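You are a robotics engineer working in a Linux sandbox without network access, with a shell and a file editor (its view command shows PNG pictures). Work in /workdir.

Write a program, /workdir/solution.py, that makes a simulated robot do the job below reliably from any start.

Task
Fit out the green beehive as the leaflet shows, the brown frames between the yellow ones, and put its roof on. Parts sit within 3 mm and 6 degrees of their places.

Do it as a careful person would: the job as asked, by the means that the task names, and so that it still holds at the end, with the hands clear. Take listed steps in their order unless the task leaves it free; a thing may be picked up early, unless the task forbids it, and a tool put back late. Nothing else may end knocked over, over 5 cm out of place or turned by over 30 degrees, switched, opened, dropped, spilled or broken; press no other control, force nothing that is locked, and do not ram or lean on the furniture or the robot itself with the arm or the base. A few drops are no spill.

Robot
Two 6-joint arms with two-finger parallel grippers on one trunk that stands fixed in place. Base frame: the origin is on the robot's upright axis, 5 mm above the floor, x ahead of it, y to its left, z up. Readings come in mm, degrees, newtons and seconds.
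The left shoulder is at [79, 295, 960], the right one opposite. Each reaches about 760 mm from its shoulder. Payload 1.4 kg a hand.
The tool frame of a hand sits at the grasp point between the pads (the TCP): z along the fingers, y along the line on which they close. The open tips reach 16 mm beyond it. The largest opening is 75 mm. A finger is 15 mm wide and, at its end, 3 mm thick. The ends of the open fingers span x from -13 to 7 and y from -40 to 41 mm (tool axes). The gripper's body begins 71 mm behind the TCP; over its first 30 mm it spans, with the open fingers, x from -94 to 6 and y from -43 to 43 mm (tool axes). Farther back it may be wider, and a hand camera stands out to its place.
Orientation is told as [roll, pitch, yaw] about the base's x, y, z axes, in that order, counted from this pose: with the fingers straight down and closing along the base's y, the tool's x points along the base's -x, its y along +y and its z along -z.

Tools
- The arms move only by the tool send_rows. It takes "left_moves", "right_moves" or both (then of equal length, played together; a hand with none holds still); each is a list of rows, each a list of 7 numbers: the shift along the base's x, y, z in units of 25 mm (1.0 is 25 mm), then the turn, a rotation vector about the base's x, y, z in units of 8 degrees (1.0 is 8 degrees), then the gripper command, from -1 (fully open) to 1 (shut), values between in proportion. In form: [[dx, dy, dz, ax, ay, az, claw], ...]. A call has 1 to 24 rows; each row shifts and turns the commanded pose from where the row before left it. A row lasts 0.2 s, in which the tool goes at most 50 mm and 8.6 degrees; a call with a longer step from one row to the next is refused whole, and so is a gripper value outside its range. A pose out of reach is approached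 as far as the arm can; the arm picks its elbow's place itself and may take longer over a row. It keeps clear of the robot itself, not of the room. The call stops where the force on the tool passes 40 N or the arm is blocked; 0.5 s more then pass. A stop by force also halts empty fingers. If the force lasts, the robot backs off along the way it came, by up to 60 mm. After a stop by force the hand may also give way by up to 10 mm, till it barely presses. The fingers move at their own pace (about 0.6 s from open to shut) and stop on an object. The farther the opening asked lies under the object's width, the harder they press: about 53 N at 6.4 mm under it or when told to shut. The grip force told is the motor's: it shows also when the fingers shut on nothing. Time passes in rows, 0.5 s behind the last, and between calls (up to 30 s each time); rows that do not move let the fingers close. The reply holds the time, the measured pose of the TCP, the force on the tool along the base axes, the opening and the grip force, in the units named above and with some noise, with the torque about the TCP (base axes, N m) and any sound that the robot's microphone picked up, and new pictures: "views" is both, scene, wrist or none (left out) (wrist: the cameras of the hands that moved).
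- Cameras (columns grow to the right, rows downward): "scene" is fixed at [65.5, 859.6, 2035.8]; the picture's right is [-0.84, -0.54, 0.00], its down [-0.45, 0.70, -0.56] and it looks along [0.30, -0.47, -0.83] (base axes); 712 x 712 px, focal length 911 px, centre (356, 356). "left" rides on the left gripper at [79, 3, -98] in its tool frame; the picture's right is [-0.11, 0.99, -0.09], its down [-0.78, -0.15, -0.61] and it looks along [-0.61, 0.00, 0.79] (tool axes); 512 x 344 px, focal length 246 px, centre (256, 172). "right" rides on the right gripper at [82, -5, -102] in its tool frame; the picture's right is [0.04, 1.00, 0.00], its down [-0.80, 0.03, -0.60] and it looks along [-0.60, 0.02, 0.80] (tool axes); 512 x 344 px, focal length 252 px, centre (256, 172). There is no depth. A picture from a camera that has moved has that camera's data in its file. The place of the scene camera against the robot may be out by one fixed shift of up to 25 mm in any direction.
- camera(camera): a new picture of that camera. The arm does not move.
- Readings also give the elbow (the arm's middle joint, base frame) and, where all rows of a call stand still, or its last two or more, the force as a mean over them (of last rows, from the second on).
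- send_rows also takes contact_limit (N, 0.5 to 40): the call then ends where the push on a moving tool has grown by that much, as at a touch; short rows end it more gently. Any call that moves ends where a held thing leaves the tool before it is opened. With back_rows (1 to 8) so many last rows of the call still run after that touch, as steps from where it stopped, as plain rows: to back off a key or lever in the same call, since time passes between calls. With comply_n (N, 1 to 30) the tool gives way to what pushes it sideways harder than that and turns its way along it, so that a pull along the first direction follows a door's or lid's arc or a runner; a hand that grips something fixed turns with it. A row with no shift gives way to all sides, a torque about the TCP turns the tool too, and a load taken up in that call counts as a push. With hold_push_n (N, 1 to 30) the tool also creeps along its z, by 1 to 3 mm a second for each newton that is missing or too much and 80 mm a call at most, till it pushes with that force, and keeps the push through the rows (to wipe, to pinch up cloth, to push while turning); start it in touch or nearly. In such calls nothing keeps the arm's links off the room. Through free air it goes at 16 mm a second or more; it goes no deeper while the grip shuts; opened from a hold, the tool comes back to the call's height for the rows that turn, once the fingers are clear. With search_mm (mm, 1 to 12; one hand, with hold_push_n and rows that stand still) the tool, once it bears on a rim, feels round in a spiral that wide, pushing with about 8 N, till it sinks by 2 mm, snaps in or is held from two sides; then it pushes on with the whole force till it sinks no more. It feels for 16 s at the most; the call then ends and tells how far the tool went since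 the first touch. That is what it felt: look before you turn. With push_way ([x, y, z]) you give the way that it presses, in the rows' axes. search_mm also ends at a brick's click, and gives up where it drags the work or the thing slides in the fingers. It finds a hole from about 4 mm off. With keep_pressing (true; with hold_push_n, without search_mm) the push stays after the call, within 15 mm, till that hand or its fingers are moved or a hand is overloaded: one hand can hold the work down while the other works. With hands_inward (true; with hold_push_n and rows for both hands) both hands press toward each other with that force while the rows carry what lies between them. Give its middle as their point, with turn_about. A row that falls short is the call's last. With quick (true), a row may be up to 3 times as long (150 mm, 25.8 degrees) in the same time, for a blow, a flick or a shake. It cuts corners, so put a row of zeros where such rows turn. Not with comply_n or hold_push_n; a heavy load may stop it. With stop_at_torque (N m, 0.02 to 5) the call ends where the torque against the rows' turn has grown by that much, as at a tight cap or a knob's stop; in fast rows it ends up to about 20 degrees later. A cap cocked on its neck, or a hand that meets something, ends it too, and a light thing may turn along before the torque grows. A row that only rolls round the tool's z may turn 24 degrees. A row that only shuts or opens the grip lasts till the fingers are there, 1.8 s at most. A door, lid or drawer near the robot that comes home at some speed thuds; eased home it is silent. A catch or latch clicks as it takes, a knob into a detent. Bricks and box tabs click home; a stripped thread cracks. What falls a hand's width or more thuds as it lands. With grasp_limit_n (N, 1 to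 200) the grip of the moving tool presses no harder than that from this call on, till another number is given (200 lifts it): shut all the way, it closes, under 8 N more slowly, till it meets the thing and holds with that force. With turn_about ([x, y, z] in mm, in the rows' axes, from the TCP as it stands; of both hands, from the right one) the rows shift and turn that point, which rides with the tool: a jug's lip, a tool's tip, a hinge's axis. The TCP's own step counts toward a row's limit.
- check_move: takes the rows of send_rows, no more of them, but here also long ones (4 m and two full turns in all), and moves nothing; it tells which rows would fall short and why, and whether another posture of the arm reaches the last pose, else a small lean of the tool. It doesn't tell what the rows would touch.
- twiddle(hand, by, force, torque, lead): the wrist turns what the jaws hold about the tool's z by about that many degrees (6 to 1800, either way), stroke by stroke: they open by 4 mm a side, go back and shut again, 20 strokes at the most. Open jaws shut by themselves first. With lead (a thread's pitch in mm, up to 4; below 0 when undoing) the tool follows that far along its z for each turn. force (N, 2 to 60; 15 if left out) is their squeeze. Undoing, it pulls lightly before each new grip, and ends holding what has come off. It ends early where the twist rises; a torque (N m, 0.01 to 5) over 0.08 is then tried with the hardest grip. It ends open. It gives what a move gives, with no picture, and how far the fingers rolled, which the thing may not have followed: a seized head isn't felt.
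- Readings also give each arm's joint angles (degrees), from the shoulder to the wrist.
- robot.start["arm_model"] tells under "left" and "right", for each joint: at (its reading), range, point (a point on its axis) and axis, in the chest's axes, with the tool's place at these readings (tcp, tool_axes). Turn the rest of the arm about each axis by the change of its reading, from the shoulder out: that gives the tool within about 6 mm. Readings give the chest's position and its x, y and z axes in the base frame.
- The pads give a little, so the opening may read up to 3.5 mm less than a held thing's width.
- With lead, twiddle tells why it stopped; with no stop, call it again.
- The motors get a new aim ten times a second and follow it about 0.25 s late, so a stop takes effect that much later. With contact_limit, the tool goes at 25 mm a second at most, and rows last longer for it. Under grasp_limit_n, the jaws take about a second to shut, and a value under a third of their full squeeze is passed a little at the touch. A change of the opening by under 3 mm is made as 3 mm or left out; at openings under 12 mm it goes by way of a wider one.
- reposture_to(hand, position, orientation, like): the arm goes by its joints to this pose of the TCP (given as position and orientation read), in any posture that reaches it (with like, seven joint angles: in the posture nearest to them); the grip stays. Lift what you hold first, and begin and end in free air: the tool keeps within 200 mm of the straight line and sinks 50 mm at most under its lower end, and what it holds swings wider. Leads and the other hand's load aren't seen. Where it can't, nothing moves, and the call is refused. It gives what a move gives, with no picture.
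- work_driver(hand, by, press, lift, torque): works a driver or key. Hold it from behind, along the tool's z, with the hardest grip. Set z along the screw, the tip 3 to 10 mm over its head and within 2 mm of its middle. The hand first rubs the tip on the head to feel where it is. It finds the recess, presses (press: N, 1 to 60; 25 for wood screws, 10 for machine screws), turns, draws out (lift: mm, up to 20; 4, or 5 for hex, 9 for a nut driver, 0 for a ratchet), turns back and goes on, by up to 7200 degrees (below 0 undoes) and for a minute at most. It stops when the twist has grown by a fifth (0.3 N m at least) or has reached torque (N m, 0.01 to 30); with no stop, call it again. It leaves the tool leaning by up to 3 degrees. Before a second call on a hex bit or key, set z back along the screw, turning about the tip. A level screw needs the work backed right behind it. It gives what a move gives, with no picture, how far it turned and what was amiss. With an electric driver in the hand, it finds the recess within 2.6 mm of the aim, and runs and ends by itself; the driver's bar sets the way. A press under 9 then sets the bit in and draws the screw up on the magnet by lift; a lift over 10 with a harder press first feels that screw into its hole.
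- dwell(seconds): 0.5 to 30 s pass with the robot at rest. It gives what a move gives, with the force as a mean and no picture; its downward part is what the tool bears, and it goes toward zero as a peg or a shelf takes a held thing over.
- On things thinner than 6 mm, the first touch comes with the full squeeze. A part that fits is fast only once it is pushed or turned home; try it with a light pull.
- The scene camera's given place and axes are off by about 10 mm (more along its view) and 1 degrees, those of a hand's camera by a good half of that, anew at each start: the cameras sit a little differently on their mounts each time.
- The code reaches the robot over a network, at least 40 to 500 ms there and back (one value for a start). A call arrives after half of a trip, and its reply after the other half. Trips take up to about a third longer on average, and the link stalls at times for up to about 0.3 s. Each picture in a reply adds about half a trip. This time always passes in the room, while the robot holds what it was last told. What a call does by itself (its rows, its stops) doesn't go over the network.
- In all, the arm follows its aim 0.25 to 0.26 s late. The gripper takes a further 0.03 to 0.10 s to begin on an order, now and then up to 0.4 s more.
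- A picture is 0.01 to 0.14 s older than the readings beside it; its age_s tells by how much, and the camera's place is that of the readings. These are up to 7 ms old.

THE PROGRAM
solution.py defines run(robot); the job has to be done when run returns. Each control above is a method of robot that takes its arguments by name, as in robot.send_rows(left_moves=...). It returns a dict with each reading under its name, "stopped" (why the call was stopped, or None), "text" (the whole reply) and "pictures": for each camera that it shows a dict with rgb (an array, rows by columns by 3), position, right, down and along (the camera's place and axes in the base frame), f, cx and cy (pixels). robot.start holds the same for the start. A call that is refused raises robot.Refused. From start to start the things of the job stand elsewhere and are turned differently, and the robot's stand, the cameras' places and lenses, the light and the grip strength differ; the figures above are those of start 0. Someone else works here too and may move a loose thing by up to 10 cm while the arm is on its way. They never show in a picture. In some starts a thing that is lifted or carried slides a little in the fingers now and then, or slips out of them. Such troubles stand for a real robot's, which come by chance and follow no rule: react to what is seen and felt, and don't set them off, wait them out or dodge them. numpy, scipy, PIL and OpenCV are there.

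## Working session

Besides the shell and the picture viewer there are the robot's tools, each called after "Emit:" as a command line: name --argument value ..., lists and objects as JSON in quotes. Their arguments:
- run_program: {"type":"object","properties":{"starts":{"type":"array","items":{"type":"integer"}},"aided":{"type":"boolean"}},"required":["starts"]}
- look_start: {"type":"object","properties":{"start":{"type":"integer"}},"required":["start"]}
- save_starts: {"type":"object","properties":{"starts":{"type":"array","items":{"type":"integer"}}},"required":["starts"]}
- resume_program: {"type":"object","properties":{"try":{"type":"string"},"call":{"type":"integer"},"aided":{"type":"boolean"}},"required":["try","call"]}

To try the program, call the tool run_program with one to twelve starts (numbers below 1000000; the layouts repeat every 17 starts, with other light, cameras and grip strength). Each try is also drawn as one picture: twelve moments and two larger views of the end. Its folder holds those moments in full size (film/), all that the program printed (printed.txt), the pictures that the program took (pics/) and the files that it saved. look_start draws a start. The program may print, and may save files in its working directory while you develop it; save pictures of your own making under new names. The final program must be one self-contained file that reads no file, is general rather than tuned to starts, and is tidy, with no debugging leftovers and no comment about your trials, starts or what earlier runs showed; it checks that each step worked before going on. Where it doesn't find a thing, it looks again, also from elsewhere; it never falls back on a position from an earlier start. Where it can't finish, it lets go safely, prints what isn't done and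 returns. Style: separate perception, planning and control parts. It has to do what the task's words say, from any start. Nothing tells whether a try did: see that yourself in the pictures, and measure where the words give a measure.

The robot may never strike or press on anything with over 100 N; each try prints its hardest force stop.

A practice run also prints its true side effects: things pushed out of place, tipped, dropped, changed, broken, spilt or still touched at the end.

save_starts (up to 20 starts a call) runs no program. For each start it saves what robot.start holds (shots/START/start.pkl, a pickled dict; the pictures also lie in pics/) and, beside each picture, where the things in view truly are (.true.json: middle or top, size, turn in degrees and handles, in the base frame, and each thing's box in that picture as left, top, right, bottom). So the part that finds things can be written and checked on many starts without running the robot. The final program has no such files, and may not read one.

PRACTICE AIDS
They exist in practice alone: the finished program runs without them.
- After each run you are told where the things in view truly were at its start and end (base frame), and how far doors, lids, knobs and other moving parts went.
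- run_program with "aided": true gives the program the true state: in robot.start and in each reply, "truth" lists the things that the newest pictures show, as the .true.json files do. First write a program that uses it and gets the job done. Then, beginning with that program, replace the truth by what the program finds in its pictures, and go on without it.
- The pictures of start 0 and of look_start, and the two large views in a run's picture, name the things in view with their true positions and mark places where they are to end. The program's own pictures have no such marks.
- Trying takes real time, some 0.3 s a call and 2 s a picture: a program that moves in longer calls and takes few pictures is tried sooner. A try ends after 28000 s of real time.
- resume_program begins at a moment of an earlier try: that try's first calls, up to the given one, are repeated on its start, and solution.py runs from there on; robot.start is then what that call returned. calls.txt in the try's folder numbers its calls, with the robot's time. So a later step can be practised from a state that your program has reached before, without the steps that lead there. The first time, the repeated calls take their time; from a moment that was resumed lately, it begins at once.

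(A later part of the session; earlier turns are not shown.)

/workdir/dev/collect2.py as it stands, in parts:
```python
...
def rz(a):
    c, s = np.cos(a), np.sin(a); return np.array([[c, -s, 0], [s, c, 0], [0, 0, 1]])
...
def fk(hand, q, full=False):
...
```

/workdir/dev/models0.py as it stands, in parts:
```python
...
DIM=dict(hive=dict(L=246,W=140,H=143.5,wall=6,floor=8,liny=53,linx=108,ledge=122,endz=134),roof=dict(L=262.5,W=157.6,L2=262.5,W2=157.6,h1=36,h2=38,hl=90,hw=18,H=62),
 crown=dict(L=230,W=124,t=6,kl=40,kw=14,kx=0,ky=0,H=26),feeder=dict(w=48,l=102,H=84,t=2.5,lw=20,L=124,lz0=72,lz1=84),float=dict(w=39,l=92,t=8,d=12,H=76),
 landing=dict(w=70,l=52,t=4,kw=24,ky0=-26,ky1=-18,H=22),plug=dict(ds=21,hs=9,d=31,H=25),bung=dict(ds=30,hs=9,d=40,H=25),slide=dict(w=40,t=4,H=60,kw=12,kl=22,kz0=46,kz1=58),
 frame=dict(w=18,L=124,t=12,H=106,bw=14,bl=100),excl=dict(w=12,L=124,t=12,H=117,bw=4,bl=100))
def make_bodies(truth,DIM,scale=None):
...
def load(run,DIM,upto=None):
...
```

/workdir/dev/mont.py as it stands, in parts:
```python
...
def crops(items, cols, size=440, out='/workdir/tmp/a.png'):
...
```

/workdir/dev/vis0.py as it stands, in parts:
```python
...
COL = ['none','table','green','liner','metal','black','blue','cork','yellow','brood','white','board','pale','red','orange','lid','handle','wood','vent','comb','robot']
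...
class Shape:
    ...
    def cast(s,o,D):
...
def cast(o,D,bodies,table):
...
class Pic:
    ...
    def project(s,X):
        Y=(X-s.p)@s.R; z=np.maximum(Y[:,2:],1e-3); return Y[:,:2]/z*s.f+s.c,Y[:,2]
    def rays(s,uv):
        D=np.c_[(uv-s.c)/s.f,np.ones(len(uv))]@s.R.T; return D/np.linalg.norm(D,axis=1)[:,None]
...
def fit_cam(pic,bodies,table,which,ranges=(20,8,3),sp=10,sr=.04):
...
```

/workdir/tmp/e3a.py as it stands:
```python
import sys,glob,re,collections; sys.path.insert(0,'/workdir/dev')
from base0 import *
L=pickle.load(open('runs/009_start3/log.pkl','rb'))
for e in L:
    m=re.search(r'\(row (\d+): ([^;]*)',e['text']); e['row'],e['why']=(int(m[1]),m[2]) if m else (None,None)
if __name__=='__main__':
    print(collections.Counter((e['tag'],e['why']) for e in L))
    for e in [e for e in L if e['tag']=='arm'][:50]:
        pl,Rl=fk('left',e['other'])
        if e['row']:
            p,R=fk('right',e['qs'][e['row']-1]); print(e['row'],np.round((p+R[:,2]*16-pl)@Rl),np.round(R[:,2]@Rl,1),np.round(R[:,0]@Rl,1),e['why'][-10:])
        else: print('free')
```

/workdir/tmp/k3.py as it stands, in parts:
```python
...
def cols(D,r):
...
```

```bash
cd /workdir; cat > tmp/e3b.py <<'E'
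import sys; sys.path.insert(0,'/workdir/tmp')
from e3a import *
for i,e in enumerate([e for e in L if e['tag']=='arm']):
    if i<50: continue
    pl,Rl=fk('left',e['other']); p,R=fk('right',e['qs'][(e['row'] or 24)-1]); f=lambda v:np.round((p+R@v-pl)@Rl)
    if e['row'] or i<66: print(i%2,e['row'],'tip',f([0,0,16]),'body',f([-44,0,-80]),'cam',f([80,0,-100]))
print()
rows=[]
for e in L:
    if e['tag']=='body' and e['row']:
        q=e['qs'][e['row']-1]; P,A,Rs=fk('right',q,True); p,R=P[6],Rs[5]; f=lambda v:np.round(p+R@v).astype(int)
        rows.append((p[1],f"{e['row']} tip {f([0,0,16])} body {f([-44,0,-80])} cam {f([80,0,-100])} wrist {np.round(P[4]).astype(int)} {np.round(np.degrees(q)).astype(int)}"))
for r in sorted(rows): print(r[1])
E
python tmp/e3b.py
```

```text
0 None tip [  87.    7. -113.] body [  5. -25. -54.] cam [107. -67.   6.]
1 None tip [-32.  13. -75.] body [-119.  -46.  -84.] cam [ -25. -127.  -62.]
0 None tip [  89.   12. -103.] body [  27.  -69. -130.] cam [ 35. -73.  -5.]
1 None tip [-36.  14. -82.] body [-103.  -62.  -51.] cam [  12. -104.  -19.]
0 None tip [ 82.  15. -99.] body [ 100.  -80. -141.] cam [  17. -100.  -49.]
1 None tip [-31.  11. -82.] body [-94. -29.  -7.] cam [ -74. -123.  -88.]
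0 None tip [  86.   14. -104.] body [  46.  -81. -125.] cam [ 49. -74.   0.]
1 None tip [-30.  10. -81.] body [-123.  -37.  -72.] cam [-47. -99.   6.]
0 None tip [  88.   12. -105.] body [  2. -41. -75.] cam [  96. -125.  -75.]
1 None tip [-37.  13. -83.] body [-32. -91. -66.] cam [-105.  -46.   25.]
0 24 tip [  94.    6. -105.] body [  13.  -62. -109.] cam [-9. 10. -8.]
1 None tip [-31.  13. -72.] body [-120.  -42.  -89.] cam [ -27. -126.  -95.]
0 None tip [  83.   14. -105.] body [ 29. -62. -55.] cam [ 124. -120. -114.]
1 None tip [-29.   7. -83.] body [-118.  -47.  -72.] cam [-73. -35.  44.]
0 None tip [  82.   15. -104.] body [ 29. -75. -85.] cam [ 150. -101.  -62.]
1 20 tip [-46. -10. -78.] body [ -86.  -83. -143.] cam [-125. -116.  -28.]
0 3 tip [-34. -69. 140.] body [-53. -87.  37.] cam [-106. -183.   98.]
0 18 tip [ 59.  -9. -87.] body [-43. -32. -76.] cam [ 11. -63.  33.]
1 20 tip [-47. -10. -78.] body [-119.  -61. -135.] cam [ -76. -145.  -53.]
0 23 tip [  84.    2. -108.] body [  1. -18. -46.] cam [102. -39.  26.]
1 23 tip [-33.   5. -75.] body [-132.  -28.  -92.] cam [ -72. -126.  -41.]
0 18 tip [ 57. -11. -94.] body [-43. -12. -60.] cam [ -15. -132.  -84.]
0 11 tip [ 14. -35. -89.] body [ -86.  -61. -111.] cam [ -58. -122.   -5.]
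0 7 tip [-13. -45. -93.] body [-117.  -52. -109.] cam [ -86. -155.  -44.]
1 22 tip [-39.   1. -75.] body [-128.  -46. -106.] cam [ -61. -136.  -49.]
0 9 tip [  -1.  -38. -100.] body [ -85.  -86. -143.] cam [-111.  -75.  -20.]
0 18 tip [ 57. -12. -96.] body [-43. -15. -63.] cam [ -20. -129. -111.]
0 22 tip [  81.    0. -102.] body [ -5. -50. -68.] cam [51. -7. 36.]

22 tip [ 163 -518  762] body [ 192 -468  850] cam [ 211 -386  757] wrist [ 222 -402  896] [-32  19 159  -9 -57 -68]
21 tip [ 129 -477  826] body [ 128 -506  928] cam [  83 -389  926] wrist [ 114 -495 1013] [-75  -9 146  34   7   5]
16 tip [ 213 -477  923] body [ 167 -458 1016] cam [ 127 -366  940] wrist [ 116 -415 1071] [-64 -49 155  26  18  -5]
19 tip [ 166 -459  748] body [ 212 -447  843] cam [  94 -482  868] wrist [ 216 -447  929] [-43  14 148  20  -2  60]
18 tip [ 162 -435  858] body [ 221 -442  945] cam [ 103 -457  984] wrist [ 236 -452 1029] [-41   1 131  59  -1  46]
21 tip [ 170 -386  767] body [ 214 -436  849] cam [ 143 -345  899] wrist [ 230 -451  932] [-42  18 141  36   0 -10]
23 tip [ 230 -390  859] body [ 244 -299  911] cam [ 121 -303  882] wrist [ 219 -224  945] [ 25   7 152  38 -65 -37]
18 tip [ 178 -375  760] body [ 222 -384  856] cam [ 100 -360  877] wrist [ 222 -384  943] [-27   4 155  21   0  16]
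21 tip [ 214 -372  806] body [ 177 -422  891] cam [ 144 -302  906] wrist [ 136 -428  967] [-59 -15 163  20  26 -22]
11 tip [ 275 -368  877] body [ 237 -396  972] cam [ 157 -309  928] wrist [ 181 -393 1038] [-38 -34 156  23  22 -14]
18 tip [ 177 -354  843] body [ 168 -407  934] cam [ 254 -319  956] wrist [ 185 -425 1016] [-45  -7 143  61   0 -86]
22 tip [ 130 -349  924] body [ 143 -346 1028] cam [  48 -427 1008] wrist [ 125 -368 1110] [-46 -41 139  84  19  87]
18 tip [ 274 -353  899] body [ 256 -269  961] cam [ 143 -321  940] wrist [ 207 -215 1007] [ 30 -20 155  27 -56   4]
18 tip [ 290 -342  918] body [ 250 -348 1016] cam [ 151 -331  940] wrist [ 187 -347 1075] [-20 -45 153  28  15   7]
21 tip [ 158 -338  884] body [ 152 -293  979] cam [ 142 -416 1000] wrist [ 145 -292 1065] [  6 -47 151  71  -1  81]
23 tip [ 232 -338  740] body [ 210 -299  836] cam [ 260 -412  856] wrist [ 207 -301  923] [  0   3 165  10   1 115]
15 tip [ 262 -332  862] body [ 197 -394  919] cam [ 126 -298  879] wrist [ 122 -416  955] [-62 -19 171   5  63   0]
20 tip [ 263 -333  994] body [ 220 -272 1068] cam [ 124 -315 1000] wrist [ 155 -234 1110] [ 35 -49 144  48 -53  -3]
15 tip [ 250 -325  830] body [ 264 -308  933] cam [ 140 -312  917] wrist [ 240 -295 1014] [  2 -18 151  30  -9   2]
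23 tip [ 174 -322  944] body [ 134 -281 1033] cam [  64 -382 1008] wrist [  80 -277 1100] [ 50 -69 146  78 -31  12]
15 tip [ 238 -287  906] body [ 237 -245 1002] cam [ 127 -304  990] wrist [ 203 -227 1079] [ 27 -29 142  51 -21   5]
13 tip [ 286 -288  744] body [ 252 -213  811] cam [ 155 -237  735] wrist [ 194 -158  845] [ 47  37 153  -9 -67 -48]
14 tip [ 231 -274  944] body [ 173 -235 1023] cam [ 109 -334  981] wrist [ 106 -231 1077] [ 56 -59 153  53 -42   9]
16 tip [ 208 -273  777] body [ 195 -231  873] cam [ 226 -352  893] wrist [ 193 -232  960] [ 27  -9 161  27   0  78]
19 tip [ 155 -271  739] body [ 219 -276  823] cam [ 128 -196  855] wrist [ 246 -257  903] [ 13  22 149  30  -9 -52]
14 tip [ 269 -260 1001] body [ 208 -283 1084] cam [ 141 -315  983] wrist [ 137 -312 1123] [ -9 -66 148  39  28  17]
23 tip [ 119 -264  911] body [ 153 -224 1002] cam [  79 -320 1034] wrist [ 159 -218 1088] [ 40 -31 140  76   0  13]
16 tip [ 200 -257  886] body [ 172 -311  972] cam [  91 -216  964] wrist [ 124 -328 1042] [-24 -63 160  55  23 -34]
17 tip [ 270 -263  884] body [ 221 -211  962] cam [ 138 -295  920] wrist [ 155 -193 1015] [ 48 -33 161  23 -45   5]
18 tip [ 221 -256  782] body [ 236 -246  886] cam [ 124 -301  874] wrist [ 215 -254  970] [ 17 -13 161  17   1  10]
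17 tip [ 239 -258  876] body [ 246 -247  981] cam [ 123 -241  954] wrist [ 215 -236 1061] [ 23 -26 145  45 -15 -23]
16 tip [ 239 -236  882] body [ 249 -315  952] cam [ 162 -354  870] wrist [ 232 -392  986] [-28   7 140  65  62  87]
21 tip [ 211 -240  898] body [ 165 -289  980] cam [ 150 -166 1001] wrist [ 123 -292 1055] [  7 -66 158  58  -1 -95]
21 tip [ 174 -225  855] body [ 159 -265  951] cam [  81 -167  943] wrist [ 123 -270 1030] [ 26 -61 163  55  -8 -77]
15 tip [ 208 -195  822] body [ 220 -264  901] cam [ 165 -328  808] wrist [ 214 -341  939] [-15   7 155  39  62  89]
18 tip [ 182 -192  948] body [  86 -183  990] cam [ 121 -301 1013] wrist [  16 -210 1033] [116 -35 155  68 -60  -3]
22 tip [ 186 -188  960] body [ 181 -202 1065] cam [  84 -267 1018] wrist [ 148 -233 1138] [ 38 -47 137  59   3  -4]
20 tip [ 162 -191  860] body [ 140 -177  962] cam [  29 -189  905] wrist [  89 -169 1031] [ 78 -28 152  53 -37 -72]
14 tip [ 229 -183  943] body [ 209 -195 1046] cam [ 105 -235  986] wrist [ 161 -218 1114] [ 39 -45 143  45  -9 -15]
18 tip [ 165 -186  745] body [ 218 -146  828] cam [ 156 -245  873] wrist [ 244 -142  910] [ 41  25 138  32   9  15]
20 tip [ 193 -157  783] body [204 -98 869] cam [ 267 -204  893] wrist [233 -79 948] [ 52  25 124  52   7  66]
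20 tip [ 188 -151  802] body [ 192 -115  902] cam [ 124 -221  906] wrist [ 175 -117  986] [ 58  -1 145  29  -9   1]
11 tip [ 285 -142  776] body [ 209 -131  848] cam [ 265 -240  876] wrist [ 162 -154  917] [ 55  10 167 -30 -17  75]
19 tip [ 196 -136  803] body [ 191 -121  908] cam [  77 -163  874] wrist [ 152 -121  985] [ 63  -6 150  22 -23 -41]
21 tip [ 175 -126  838] body [ 196 -177  928] cam [  74 -146  934] wrist [ 177 -210 1006] [ 37 -28 160  24  10 -57]
14 tip [ 232 -123  731] body [212 -75 823] cam [ 291 -169  850] wrist [218 -63 908] [ 56  30 129  30  -1  72]
9 tip [ 324 -116  790] body [287 -66 875] cam [188 -79 799] wrist [227 -27 924] [ 59  31 122  29 -56 -61]
20 tip [ 187 -106  745] body [211 -59 836] cam [ 157 -168  867] wrist [215 -53 922] [ 58  28 128  30   0   6]
20 tip [ 189 -100  738] body [190 -74 840] cam [ 181 -199  838] wrist [187 -89 925] [ 59  18 144   9   4  27]
22 tip [190 -82 829] body [144 -65 923] cam [ 177 -186  923] wrist [ 115  -87 1001] [ 76  -6 147  19 -15  35]
23 tip [171 -82 850] body [ 204 -109  946] cam [ 84 -76 960] wrist [ 196 -121 1031] [ 53  -7 138  38   1 -69]
21 tip [171 -87 831] body [183 -25 916] cam [ 175 -143  960] wrist [ 190   -9 1000] [ 66  22 113  57   0  19]
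24 tip [227 -77 799] body [190 -77 898] cam [ 172 -193  856] wrist [ 154 -111  968] [ 64  -2 157  -8 -12  19]
22 tip [160 -83 836] body [193 -81 936] cam [ 74 -42 940] wrist [ 185  -69 1021] [ 62   7 127  51  -9 -80]
12 tip [326 -66 825] body [ 290 -124  905] cam [188 -73 852] wrist [ 229 -158  957] [ 40   5 161 -38  -9 -56]
12 tip [293 -61 782] body [246 -87 873] cam [ 187 -154  784] wrist [ 189 -128  922] [ 53  17 164 -55 -14  -1]
14 tip [302 -51 804] body [ 281 -130  871] cam [ 182 -123  794] wrist [ 233 -194  904] [ 31  31 167 -84  20 -33]
14 tip [279 -44 750] body [287 -63 853] cam [ 181 -121  817] wrist [263 -96 929] [ 45  21 140  -9   4 -17]
24 tip [146 -43 893] body [ 88 -56 980] cam [  26 -117  889] wrist [  20  -84 1026] [100 -10 143  27 -56 -52]
17 tip [209 -14 755] body [203  26 853] cam [199 -99 867] wrist [196  22 939] [ 67  32 115  29  -3  22]
20 tip [262  22 789] body [199  16 873] cam [ 205 -101  828] wrist [147 -24 930] [ 72  22 143 -28 -25  27]
7 tip [304  31 783] body [302 -26 872] cam [181  -2 845] wrist [264 -66 939] [ 49  22 137 -19  -1 -59]
22 tip [187  27 777] body [217  48 876] cam [110 -18 887] wrist [210  46 962] [ 67  34 105  39  -4 -34]
21 tip [174  40 855] body [106  20 933] cam [177 -83 923] wrist [ 70 -27 996] [ 88   4 141  -4 -23  46]
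21 tip [230  41 731] body [212  80 828] cam [255 -36 847] wrist [209  79 914] [68 45 97 36 -1 42]
22 tip [164  57 862] body [173 -12 941] cam [ 55  31 948] wrist [ 146  -57 1010] [ 70  -1 143   2  -7 -92]
```

```bash
cd /workdir
cat > dev/cols.py <<'E'
import sys; sys.path.insert(0,'/workdir/dev')
from models0 import *
import json,glob
DIM['hive'].update(gz1=21,sa0=-105,sb0=-100); DIM['plug']['ds']=21
OUT=[]; ims=[]
def harvest(pic,B,table,key):
    V,U=np.mgrid[0:pic.size[1],0:pic.size[0]]; t,who,col,face=cast(pic.p,pic.rays(np.c_[U.ravel(),V.ravel()]*1.),B,table)
    lab=((who+1)*100+col*3+face).reshape(U.shape).astype(np.float32); k=np.ones((5,5)) if pic.size[0]==512 else np.ones((3,3)); ok=cv2.erode(lab,k)==cv2.dilate(lab,k)
    if pic.mask is not None: ok&=~pic.mask
    sm=cv2.GaussianBlur(pic.rgb,(0,0),.8)
    near=cv2.dilate((who>=0).reshape(U.shape).astype(np.uint8),np.ones((15,15)))>0
    for l in np.unique(lab[ok]).astype(int):
        px=sm[ok&(lab==l)&near]
        if len(px)>6: OUT.append((key,B[l//100-1].name if l>=100 else '',COL[l%100//3],l%100%3,np.median(px,0),px[np.random.permutation(len(px))[:60]]))
for s in range(37):
    r=pickle.load(open(f'shots/{s}/start.pkl','rb')); truth=[]
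    for f in glob.glob(f'shots/{s}/pics/*.true.json'):
        for t in json.load(open(f))['things']:
            if not any(u['centre']==t['centre'] for u in truth): truth.append(t)
    B,table=make_bodies(truth,DIM)
    for cam,e in r['pictures'].items():
        pic=Pic(e); hsv=cv2.cvtColor(cv2.GaussianBlur(pic.rgb,(0,0),1),cv2.COLOR_RGB2HSV)
        pic.mask=cv2.dilate(cv2.morphologyEx((((hsv[...,1]<70)&(hsv[...,2]<125))|(hsv[...,2]<25)).astype(np.uint8),cv2.MORPH_OPEN,np.ones((7,7))),np.ones((7,7)))>0
        E=fit_cam(pic,B,table,range(len(B)),(35,20,8,3),15,.05)
        if E is not None and pic.q>.5: harvest(pic,B,table,(s,cam))
        else: print('skip',s,cam,end='; ')
pickle.dump(OUT,open('tmp/cols.pkl','wb'))
E
time python dev/cols.py
cat > tmp/c2.py <<'E'
import pickle,numpy as np,cv2
O=pickle.load(open('/workdir/tmp/cols.pkl','rb'))
keys=sorted({(o[2],o[1]) for o in O})
for k in keys:
  for top in (1,0):
    px=[o[4] for o in O if (o[2],o[1])==k and (o[3]==2)==top]
    if len(px)<5: continue
    hsv=cv2.cvtColor(np.array(px,np.float32)[None]/255,cv2.COLOR_RGB2HSV)[0]; hsv[:,0]=(hsv[:,0]+60)%360-60
    p=np.percentile(hsv,[4,15,50,85,96],axis=0).T
    print((k[0]+' '+k[1][:12]).ljust(20),'top ' if top else 'side',str(len(px)).rjust(3),np.round(p[0]).astype(int),np.round(p[1]*100).astype(int),np.round(p[2]*100).astype(int))
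E
python tmp/c2.py
```

```text
black hive box       side  37 [24 37 60 75 92] [17 20 32 54 64] [ 4  5  7 10 12]
blue syrup feeder    top   50 [135 210 215 222 224] [35 52 64 70 75] [13 14 62 80 91]
blue syrup feeder    side 146 [ 29 206 215 220 222] [33 46 62 80 87] [13 21 35 55 64]
board crown board    top   91 [13 17 23 29 35] [21 36 49 57 64] [38 42 50 62 73]
board crown board    side  19 [13 17 22 30 33] [39 62 72 78 86] [ 8 11 17 26 44]
brood brood frame    top  137 [12 15 19 26 34] [31 47 64 70 76] [15 45 56 65 75]
brood brood frame    side 163 [10 14 19 24 33] [36 69 78 92 96] [ 9 12 25 43 51]
comb brood frame     side 232 [15 22 29 38 44] [34 45 68 86 92] [ 8 13 27 63 74]
comb honey frame     side 208 [24 27 34 41 49] [32 44 65 85 92] [14 21 41 71 83]
comb queen exclud    side  69 [23 26 33 41 52] [16 26 54 66 79] [14 18 24 38 48]
cork cork float      top   84 [21 25 29 34 36] [56 59 66 72 77] [33 45 53 67 75]
cork cork float      side  16 [19 21 27 34 37] [78 81 88 93 96] [12 14 25 31 35]
green hive box       top   43 [ 76  81  89 102 107] [20 41 51 58 64] [16 17 21 55 68]
green hive box       side 187 [ 75  84  94 103 109] [33 41 48 58 65] [17 23 39 51 63]
green hive roof      side 116 [ 59  70  86 100 106] [34 41 50 59 69] [17 23 30 38 46]
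handle cork float    top   30 [22 25 31 35 40] [38 50 60 65 69] [61 68 72 79 87]
handle cork float    side  75 [19 21 24 29 32] [59 65 74 84 88] [29 35 53 65 75]
handle hive roof     top   71 [23 25 30 35 42] [45 53 61 67 70] [23 51 58 70 77]
handle hive roof     side  91 [22 23 28 32 37] [53 61 70 78 86] [15 21 32 42 51]
lid hive roof        top   83 [ 18  25  36  51 110] [ 4 17 30 37 43] [37 43 52 64 71]
lid hive roof        side  19 [32 36 41 49 59] [23 26 44 47 51] [38 43 52 61 68]
liner hive box       top   41 [29 32 37 43 47] [41 44 52 58 62] [34 40 50 66 69]
liner hive box       side 176 [27 31 37 43 50] [30 39 50 67 75] [15 33 56 75 84]
metal hive box       top   61 [ 32  52  77 104 146] [ 5 10 17 26 34] [25 28 40 61 69]
metal hive box       side  92 [28 33 40 53 69] [31 38 45 53 59] [17 25 46 59 70]
orange cell plug     top   81 [22 24 30 35 36] [44 60 79 86 92] [72 76 84 93 99]
orange cell plug     side  46 [15 17 22 26 31] [85 86 91 96 98] [34 38 60 74 82]
pale crown board     top   79 [21 31 42 56 61] [ 9 18 26 32 35] [ 77  81  89  98 100]
pale crown board     side  59 [26 30 35 44 48] [34 41 55 69 74] [19 25 44 64 75]
red feed bung        top   85 [-3  0  5  8 11] [42 58 78 85 90] [58 63 71 82 87]
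red feed bung        side  52 [ 2  3  6 10 12] [81 84 90 96 98] [24 29 45 64 75]
table                side 111 [23 28 39 49 57] [30 35 42 49 56] [50 58 69 79 86]
vent vent slide      top   61 [-14  18  36  77 161] [ 2  5 14 25 33] [44 53 62 77 88]
vent vent slide      side  92 [22 27 33 42 48] [30 38 47 58 66] [19 23 34 47 57]
white landing boar   top   83 [-40 -14  51 167 251] [ 2  4  7 10 14] [ 74  80  88  97 100]
white landing boar   side  32 [18 28 43 63 88] [ 8 12 19 32 43] [33 38 56 71 82]
white queen exclud   top   54 [-27  -3  60 174 265] [ 0  3  6  9 12] [ 79  82  89  98 100]
white queen exclud   side  62 [ 17  26  36  61 103] [ 5  9 34 51 58] [22 28 43 76 83]
wood frame rest      top   42 [23 25 28 34 37] [48 59 65 76 79] [24 29 35 42 52]
wood frame rest      side  59 [19 23 26 32 35] [59 64 75 87 90] [10 17 35 46 55]
wood slide holder    top   37 [22 24 29 32 36] [55 61 67 76 85] [11 18 36 50 61]
wood slide holder    side  17 [16 22 25 28 34] [60 65 74 82 89] [ 9 16 23 32 43]
yellow entrance sli  top   62 [42 45 49 55 58] [49 67 76 84 91] [62 77 86 94 99]
yellow entrance sli  side  93 [32 36 40 46 52] [67 77 86 94 98] [26 36 49 72 89]
yellow honey frame   top  129 [35 44 51 55 59] [33 59 68 77 84] [19 77 86 97 99]
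yellow honey frame   side 162 [31 34 42 50 55] [46 72 84 95 97] [18 28 49 82 90]
real	0m27.626s
user	0m42.812s
sys	0m2.680s
```

```bash
cd /workdir; cat > tmp/c3.py <<'E'
import pickle,numpy as np,cv2
np.set_printoptions(precision=2,suppress=True,linewidth=150)
O=pickle.load(open('/workdir/tmp/cols.pkl','rb'))
def feat(c):
    l=np.log(np.asarray(c,float)/255+.08); return np.stack([l.mean(-1),l[...,0]-l[...,1],l[...,1]-l[...,2]],-1)
K=[(o[2],o[1] if o[2] in('comb','handle','green','white','yellow') else '',o[3]==2) for o in O]; keys=sorted(set(K)); ki=np.array([keys.index(k) for k in K])
pk=sorted({o[0] for o in O}); pi=np.array([pk.index(o[0]) for o in O]); F=feat([o[4] for o in O]); cast=np.zeros((len(pk),3))
for it in range(6):
    M=np.array([np.median((F-cast[pi])[ki==k],0) for k in range(len(keys))]); cast=np.array([np.median((F-M[ki])[pi==p],0) for p in range(len(pk))]); cast-=cast.mean(0)
print('cast',cast.std(0),np.corrcoef(cast.T)[1,2])
for c in ('scene','left','right'): print(c,cast[[p[1]==c for p in pk]].mean(0))
for k,key in enumerate(keys):
    if (ki==k).sum()<8: continue
    R=np.vstack([feat(O[i][5][:12])-cast[pi[i]]-M[k] for i in np.flatnonzero(ki==k)])
    print(f"{key[0]} {key[1][:10]} {'top' if key[2] else 'side'}".ljust(26),M[k],(np.percentile(R,84,0)-np.percentile(R,16,0))/2)
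E
python tmp/c3.py
```

```text
cast [0.12 0.05 0.07] -0.1395039714127391
scene [-0.03  0.   -0.  ]
left [ 0.01  0.   -0.  ]
right [ 0.02 -0.    0.01]
black  side                [-2.01  0.03  0.12] [0.14 0.08 0.1 ]
blue  side                 [-1.24 -0.34 -0.34] [0.4  0.22 0.21]
blue  top                  [-0.75 -0.38 -0.35] [0.65 0.17 0.12]
board  side                [-1.78  0.39  0.3 ] [0.21 0.08 0.1 ]
board  top                 [-0.83  0.31  0.24] [0.22 0.08 0.06]
brood  side                [-1.59  0.54  0.37] [0.38 0.07 0.12]
brood  top                 [-0.9   0.47  0.33] [0.18 0.11 0.09]
comb brood fram side       [-1.42  0.3   0.4 ] [0.61 0.12 0.13]
comb honey fram side       [-1.1   0.26  0.48] [0.52 0.1  0.15]
comb queen excl side       [-1.36  0.19  0.3 ] [0.32 0.1  0.18]
cork  side                 [-1.69  0.44  0.56] [0.17 0.06 0.14]
cork  top                  [-0.87  0.35  0.49] [0.16 0.04 0.06]
green hive box side        [-1.   -0.25  0.51] [0.3  0.06 0.07]
green hive box top         [-1.42 -0.22  0.48] [0.51 0.06 0.09]
green hive roof side       [-1.19 -0.2   0.5 ] [0.21 0.09 0.08]
handle cork float side     [-1.02  0.45  0.56] [0.28 0.07 0.1 ]
handle cork float top      [-0.54  0.31  0.45] [0.14 0.05 0.06]
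handle hive roof side      [-1.34  0.34  0.44] [0.23 0.05 0.07]
handle hive roof top       [-0.73  0.3   0.46] [0.09 0.04 0.06]
lid  side                  [-0.78  0.14  0.32] [0.16 0.05 0.12]
lid  top                   [-0.66  0.1   0.18] [0.21 0.04 0.07]
liner  side                [-0.66  0.18  0.4 ] [0.47 0.08 0.12]
liner  top                 [-0.77  0.18  0.4 ] [0.25 0.04 0.06]
metal  side                [-0.86  0.14  0.34] [0.33 0.05 0.08]
metal  top                 [-0.81 -0.04  0.15] [0.32 0.05 0.07]
orange  side               [-1.27  0.72  0.86] [0.22 0.08 0.22]
orange  top                [-0.65  0.44  0.82] [0.18 0.1  0.27]
pale  side                 [-0.88  0.21  0.39] [0.42 0.07 0.1 ]
pale  top                  [-0.15  0.07  0.19] [0.09 0.02 0.04]
red  side                  [-1.59  1.13  0.26] [0.2  0.14 0.12]
red  top                   [-0.99  1.02  0.13] [0.29 0.31 0.11]
table  side                [-0.5   0.14  0.32] [0.32 0.07 0.11]
vent  side                 [-1.1   0.18  0.3 ] [0.31 0.06 0.07]
vent  top                  [-0.41  0.04  0.08] [0.21 0.03 0.07]
white landing bo side      [-0.58  0.08  0.14] [0.26 0.03 0.07]
white landing bo top       [-0.08  0.01  0.03] [0.1  0.02 0.04]
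white queen excl side      [-0.86  0.12  0.2 ] [0.41 0.08 0.15]
white queen excl top       [-0.05  0.01  0.02] [0.11 0.03 0.04]
wood  side                 [-1.42  0.4   0.47] [0.42 0.07 0.12]
wood  top                  [-1.21  0.33  0.43] [0.37 0.05 0.1 ]
yellow entrance s side     [-1.13  0.28  1.04] [0.31 0.08 0.33]
yellow entrance s top      [-0.5   0.12  1.05] [0.12 0.04 0.23]
yellow honey fram side     [-1.08  0.23  1.04] [0.43 0.11 0.2 ]
yellow honey fram top      [-0.42  0.1   0.9 ] [0.12 0.02 0.17]
```

```bash
cd /workdir; cat > tmp/h1.py <<'E'
import sys; sys.path.insert(0,'/workdir/dev')
from models0 import *
from mont import crops
import json,glob
items=[]
for run in ('004_start8','005_start2','005_start13','005_start7','004_start12'):
    L=pickle.load(open(f'runs/{run}/log.pkl','rb'))['log']; c=[]
    for i,e in enumerate(L):
        if e['cam']=='scene': continue
        for t in e['truth'] or []:
            if t['name']=='slide holder' and 'box' in t:
                b=t['box']
                if b[0]>2 and b[2]<510 and b[1]>2 and b[3]<200: c.append(((b[2]-b[0])*(b[3]-b[1]),i,b))
    for a,i,b in sorted(c)[::-1][:5 if run=='004_start8' else 2]:
        items.append((L[i]['rgb'],511-(b[0]+b[2])/2,343-(b[1]+b[3])/2,max(b[2]-b[0],b[3]-b[1])*.65,run[4:]+' %d'%i))
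crops(items[:12],4,400)
for s in range(17):
    T={t['name']:t for f in glob.glob(f'shots/{s}/pics/*.true.json') for t in json.load(open(f))['things']}
    if 'slide holder' not in T: continue
    H=T['slide holder']; o=[]
    for n in('entrance slide','vent slide'):
        if n in T:
            t=T[n]; p=np.array(t['centre'])+rz(np.radians(t['yaw']))@[0,10*t['size'][0]/40,0]
            o+=[np.round((p-H['centre'])@rz(np.radians(H['yaw'])))[:2],(t['yaw']-H['yaw']+90)%360-90,t['tilt']]
    print(s,H['size'],*o)
E
python tmp/h1.py
```

```text
Traceback (most recent call last):
  File "/workdir/tmp/h1.py", line 16, in <module>
    crops(items[:12],4,400)
    ~~~~~^^^^^^^^^^^^^^^^^^
  File "/workdir/dev/mont.py", line 23, in crops
    cv2.imwrite(out,np.vstack([np.hstack(ims[k:k+cols]) for k in range(0,len(ims),cols)]))
                    ~~~~~~~~~^^^^^^^^^^^^^^^^^^^^^^^^^^^^^^^^^^^^^^^^^^^^^^^^^^^^^^^^^^^^
ValueError: need at least one array to concatenate
```

View /workdir/tmp/a.png

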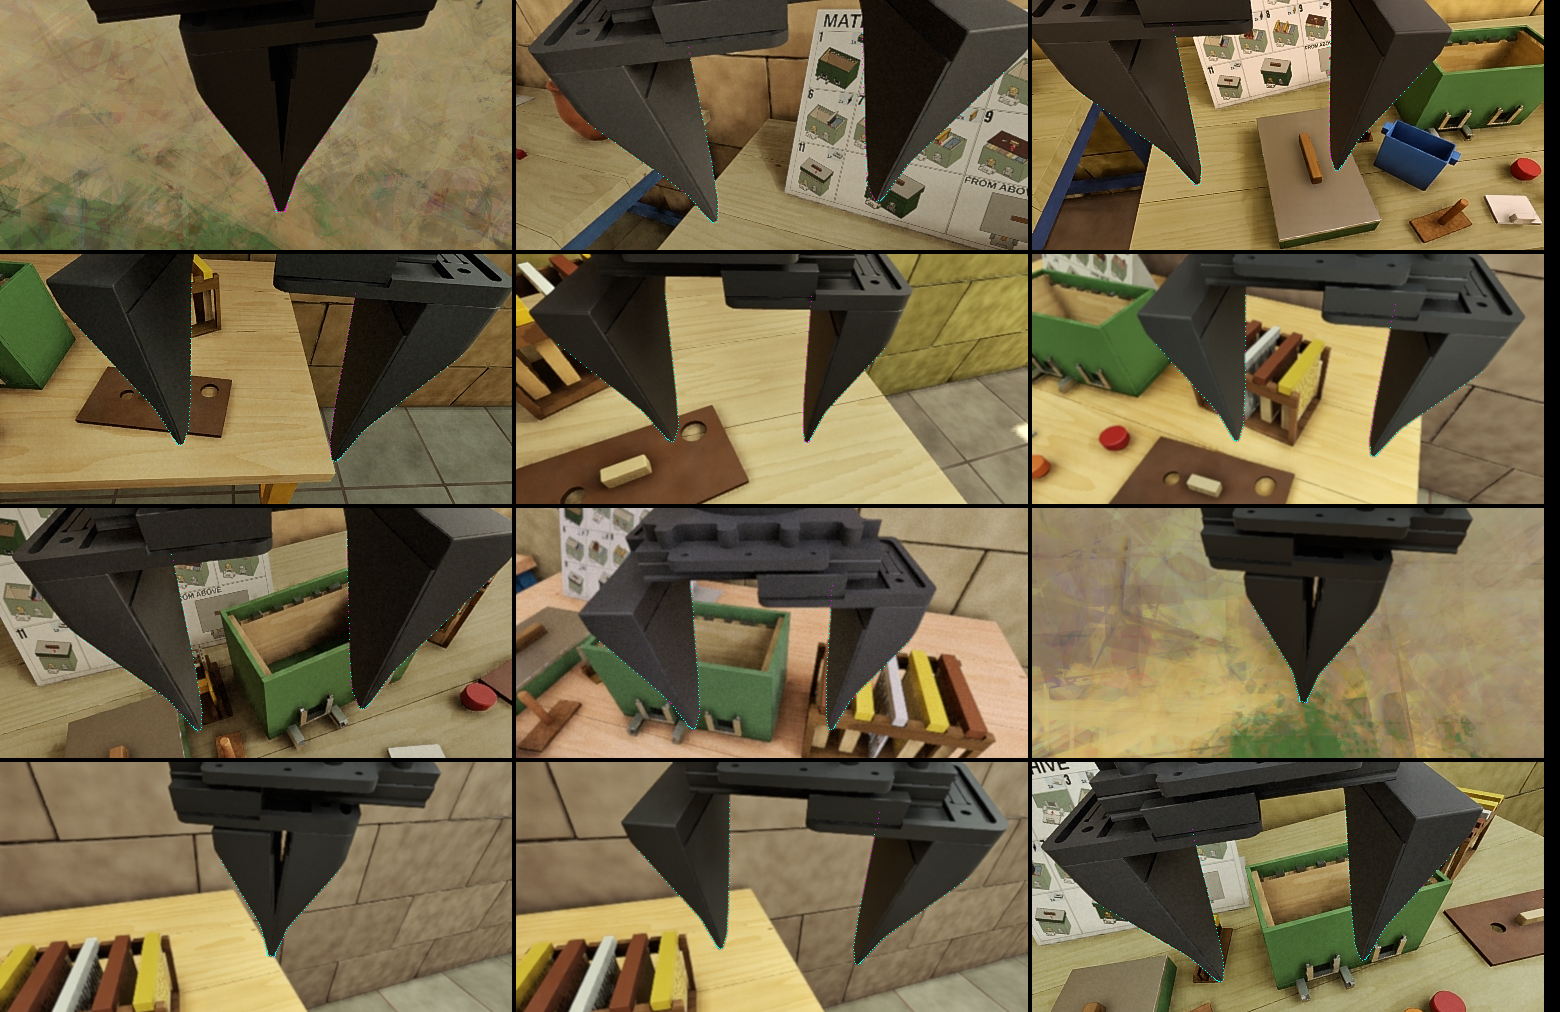

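```bash
cd /workdir; python - <<'E'
s=open('tmp/h1.py').read()
s=s.replace("""            if t['name']=='slide holder' and 'box' in t:
                b=t['box']
""","""            if t['name']=='vent slide':
                P=Pic(e); uv,z=P.project(np.array([t['centre']])-[0,0,10]); r=45*P.f/max(z[0],1); b=np.r_[uv[0]-r,uv[0]+r]
""").replace("b[1]>2 and b[3]<200","b[1]>-30 and b[3]<220").replace("*.65","*.85")
open('tmp/h1.py','w').write(s)
E
python tmp/h1.py
```

```text
0 [122.0, 51.0, 29.0] [30.  4.] 0.0 1 [-30. -13.] 160.0 1
4 [114.0, 48.0, 30.0] [28.  4.] 0.0 0 [-28.   4.] 0.0 0
5 [118.0, 49.0, 30.0] [ 34. -13.] 204.0 1 [-19.  -6.] 180.0 1
6 [113.0, 47.0, 28.0] [23. -6.] 181.0 1 [-29.   5.] 0.0 0
12 [127.0, 53.0, 29.0] [31.  4.] 0.0 1 [-32.   5.] 0.0 1
13 [119.0, 49.0, 28.0] [30.  4.] 0.0 0 [-30.   5.] 0.0 0
16 [116.0, 48.0, 27.0] [30.  4.] 0.0 0 [-29.   4.] 0.0 0
```

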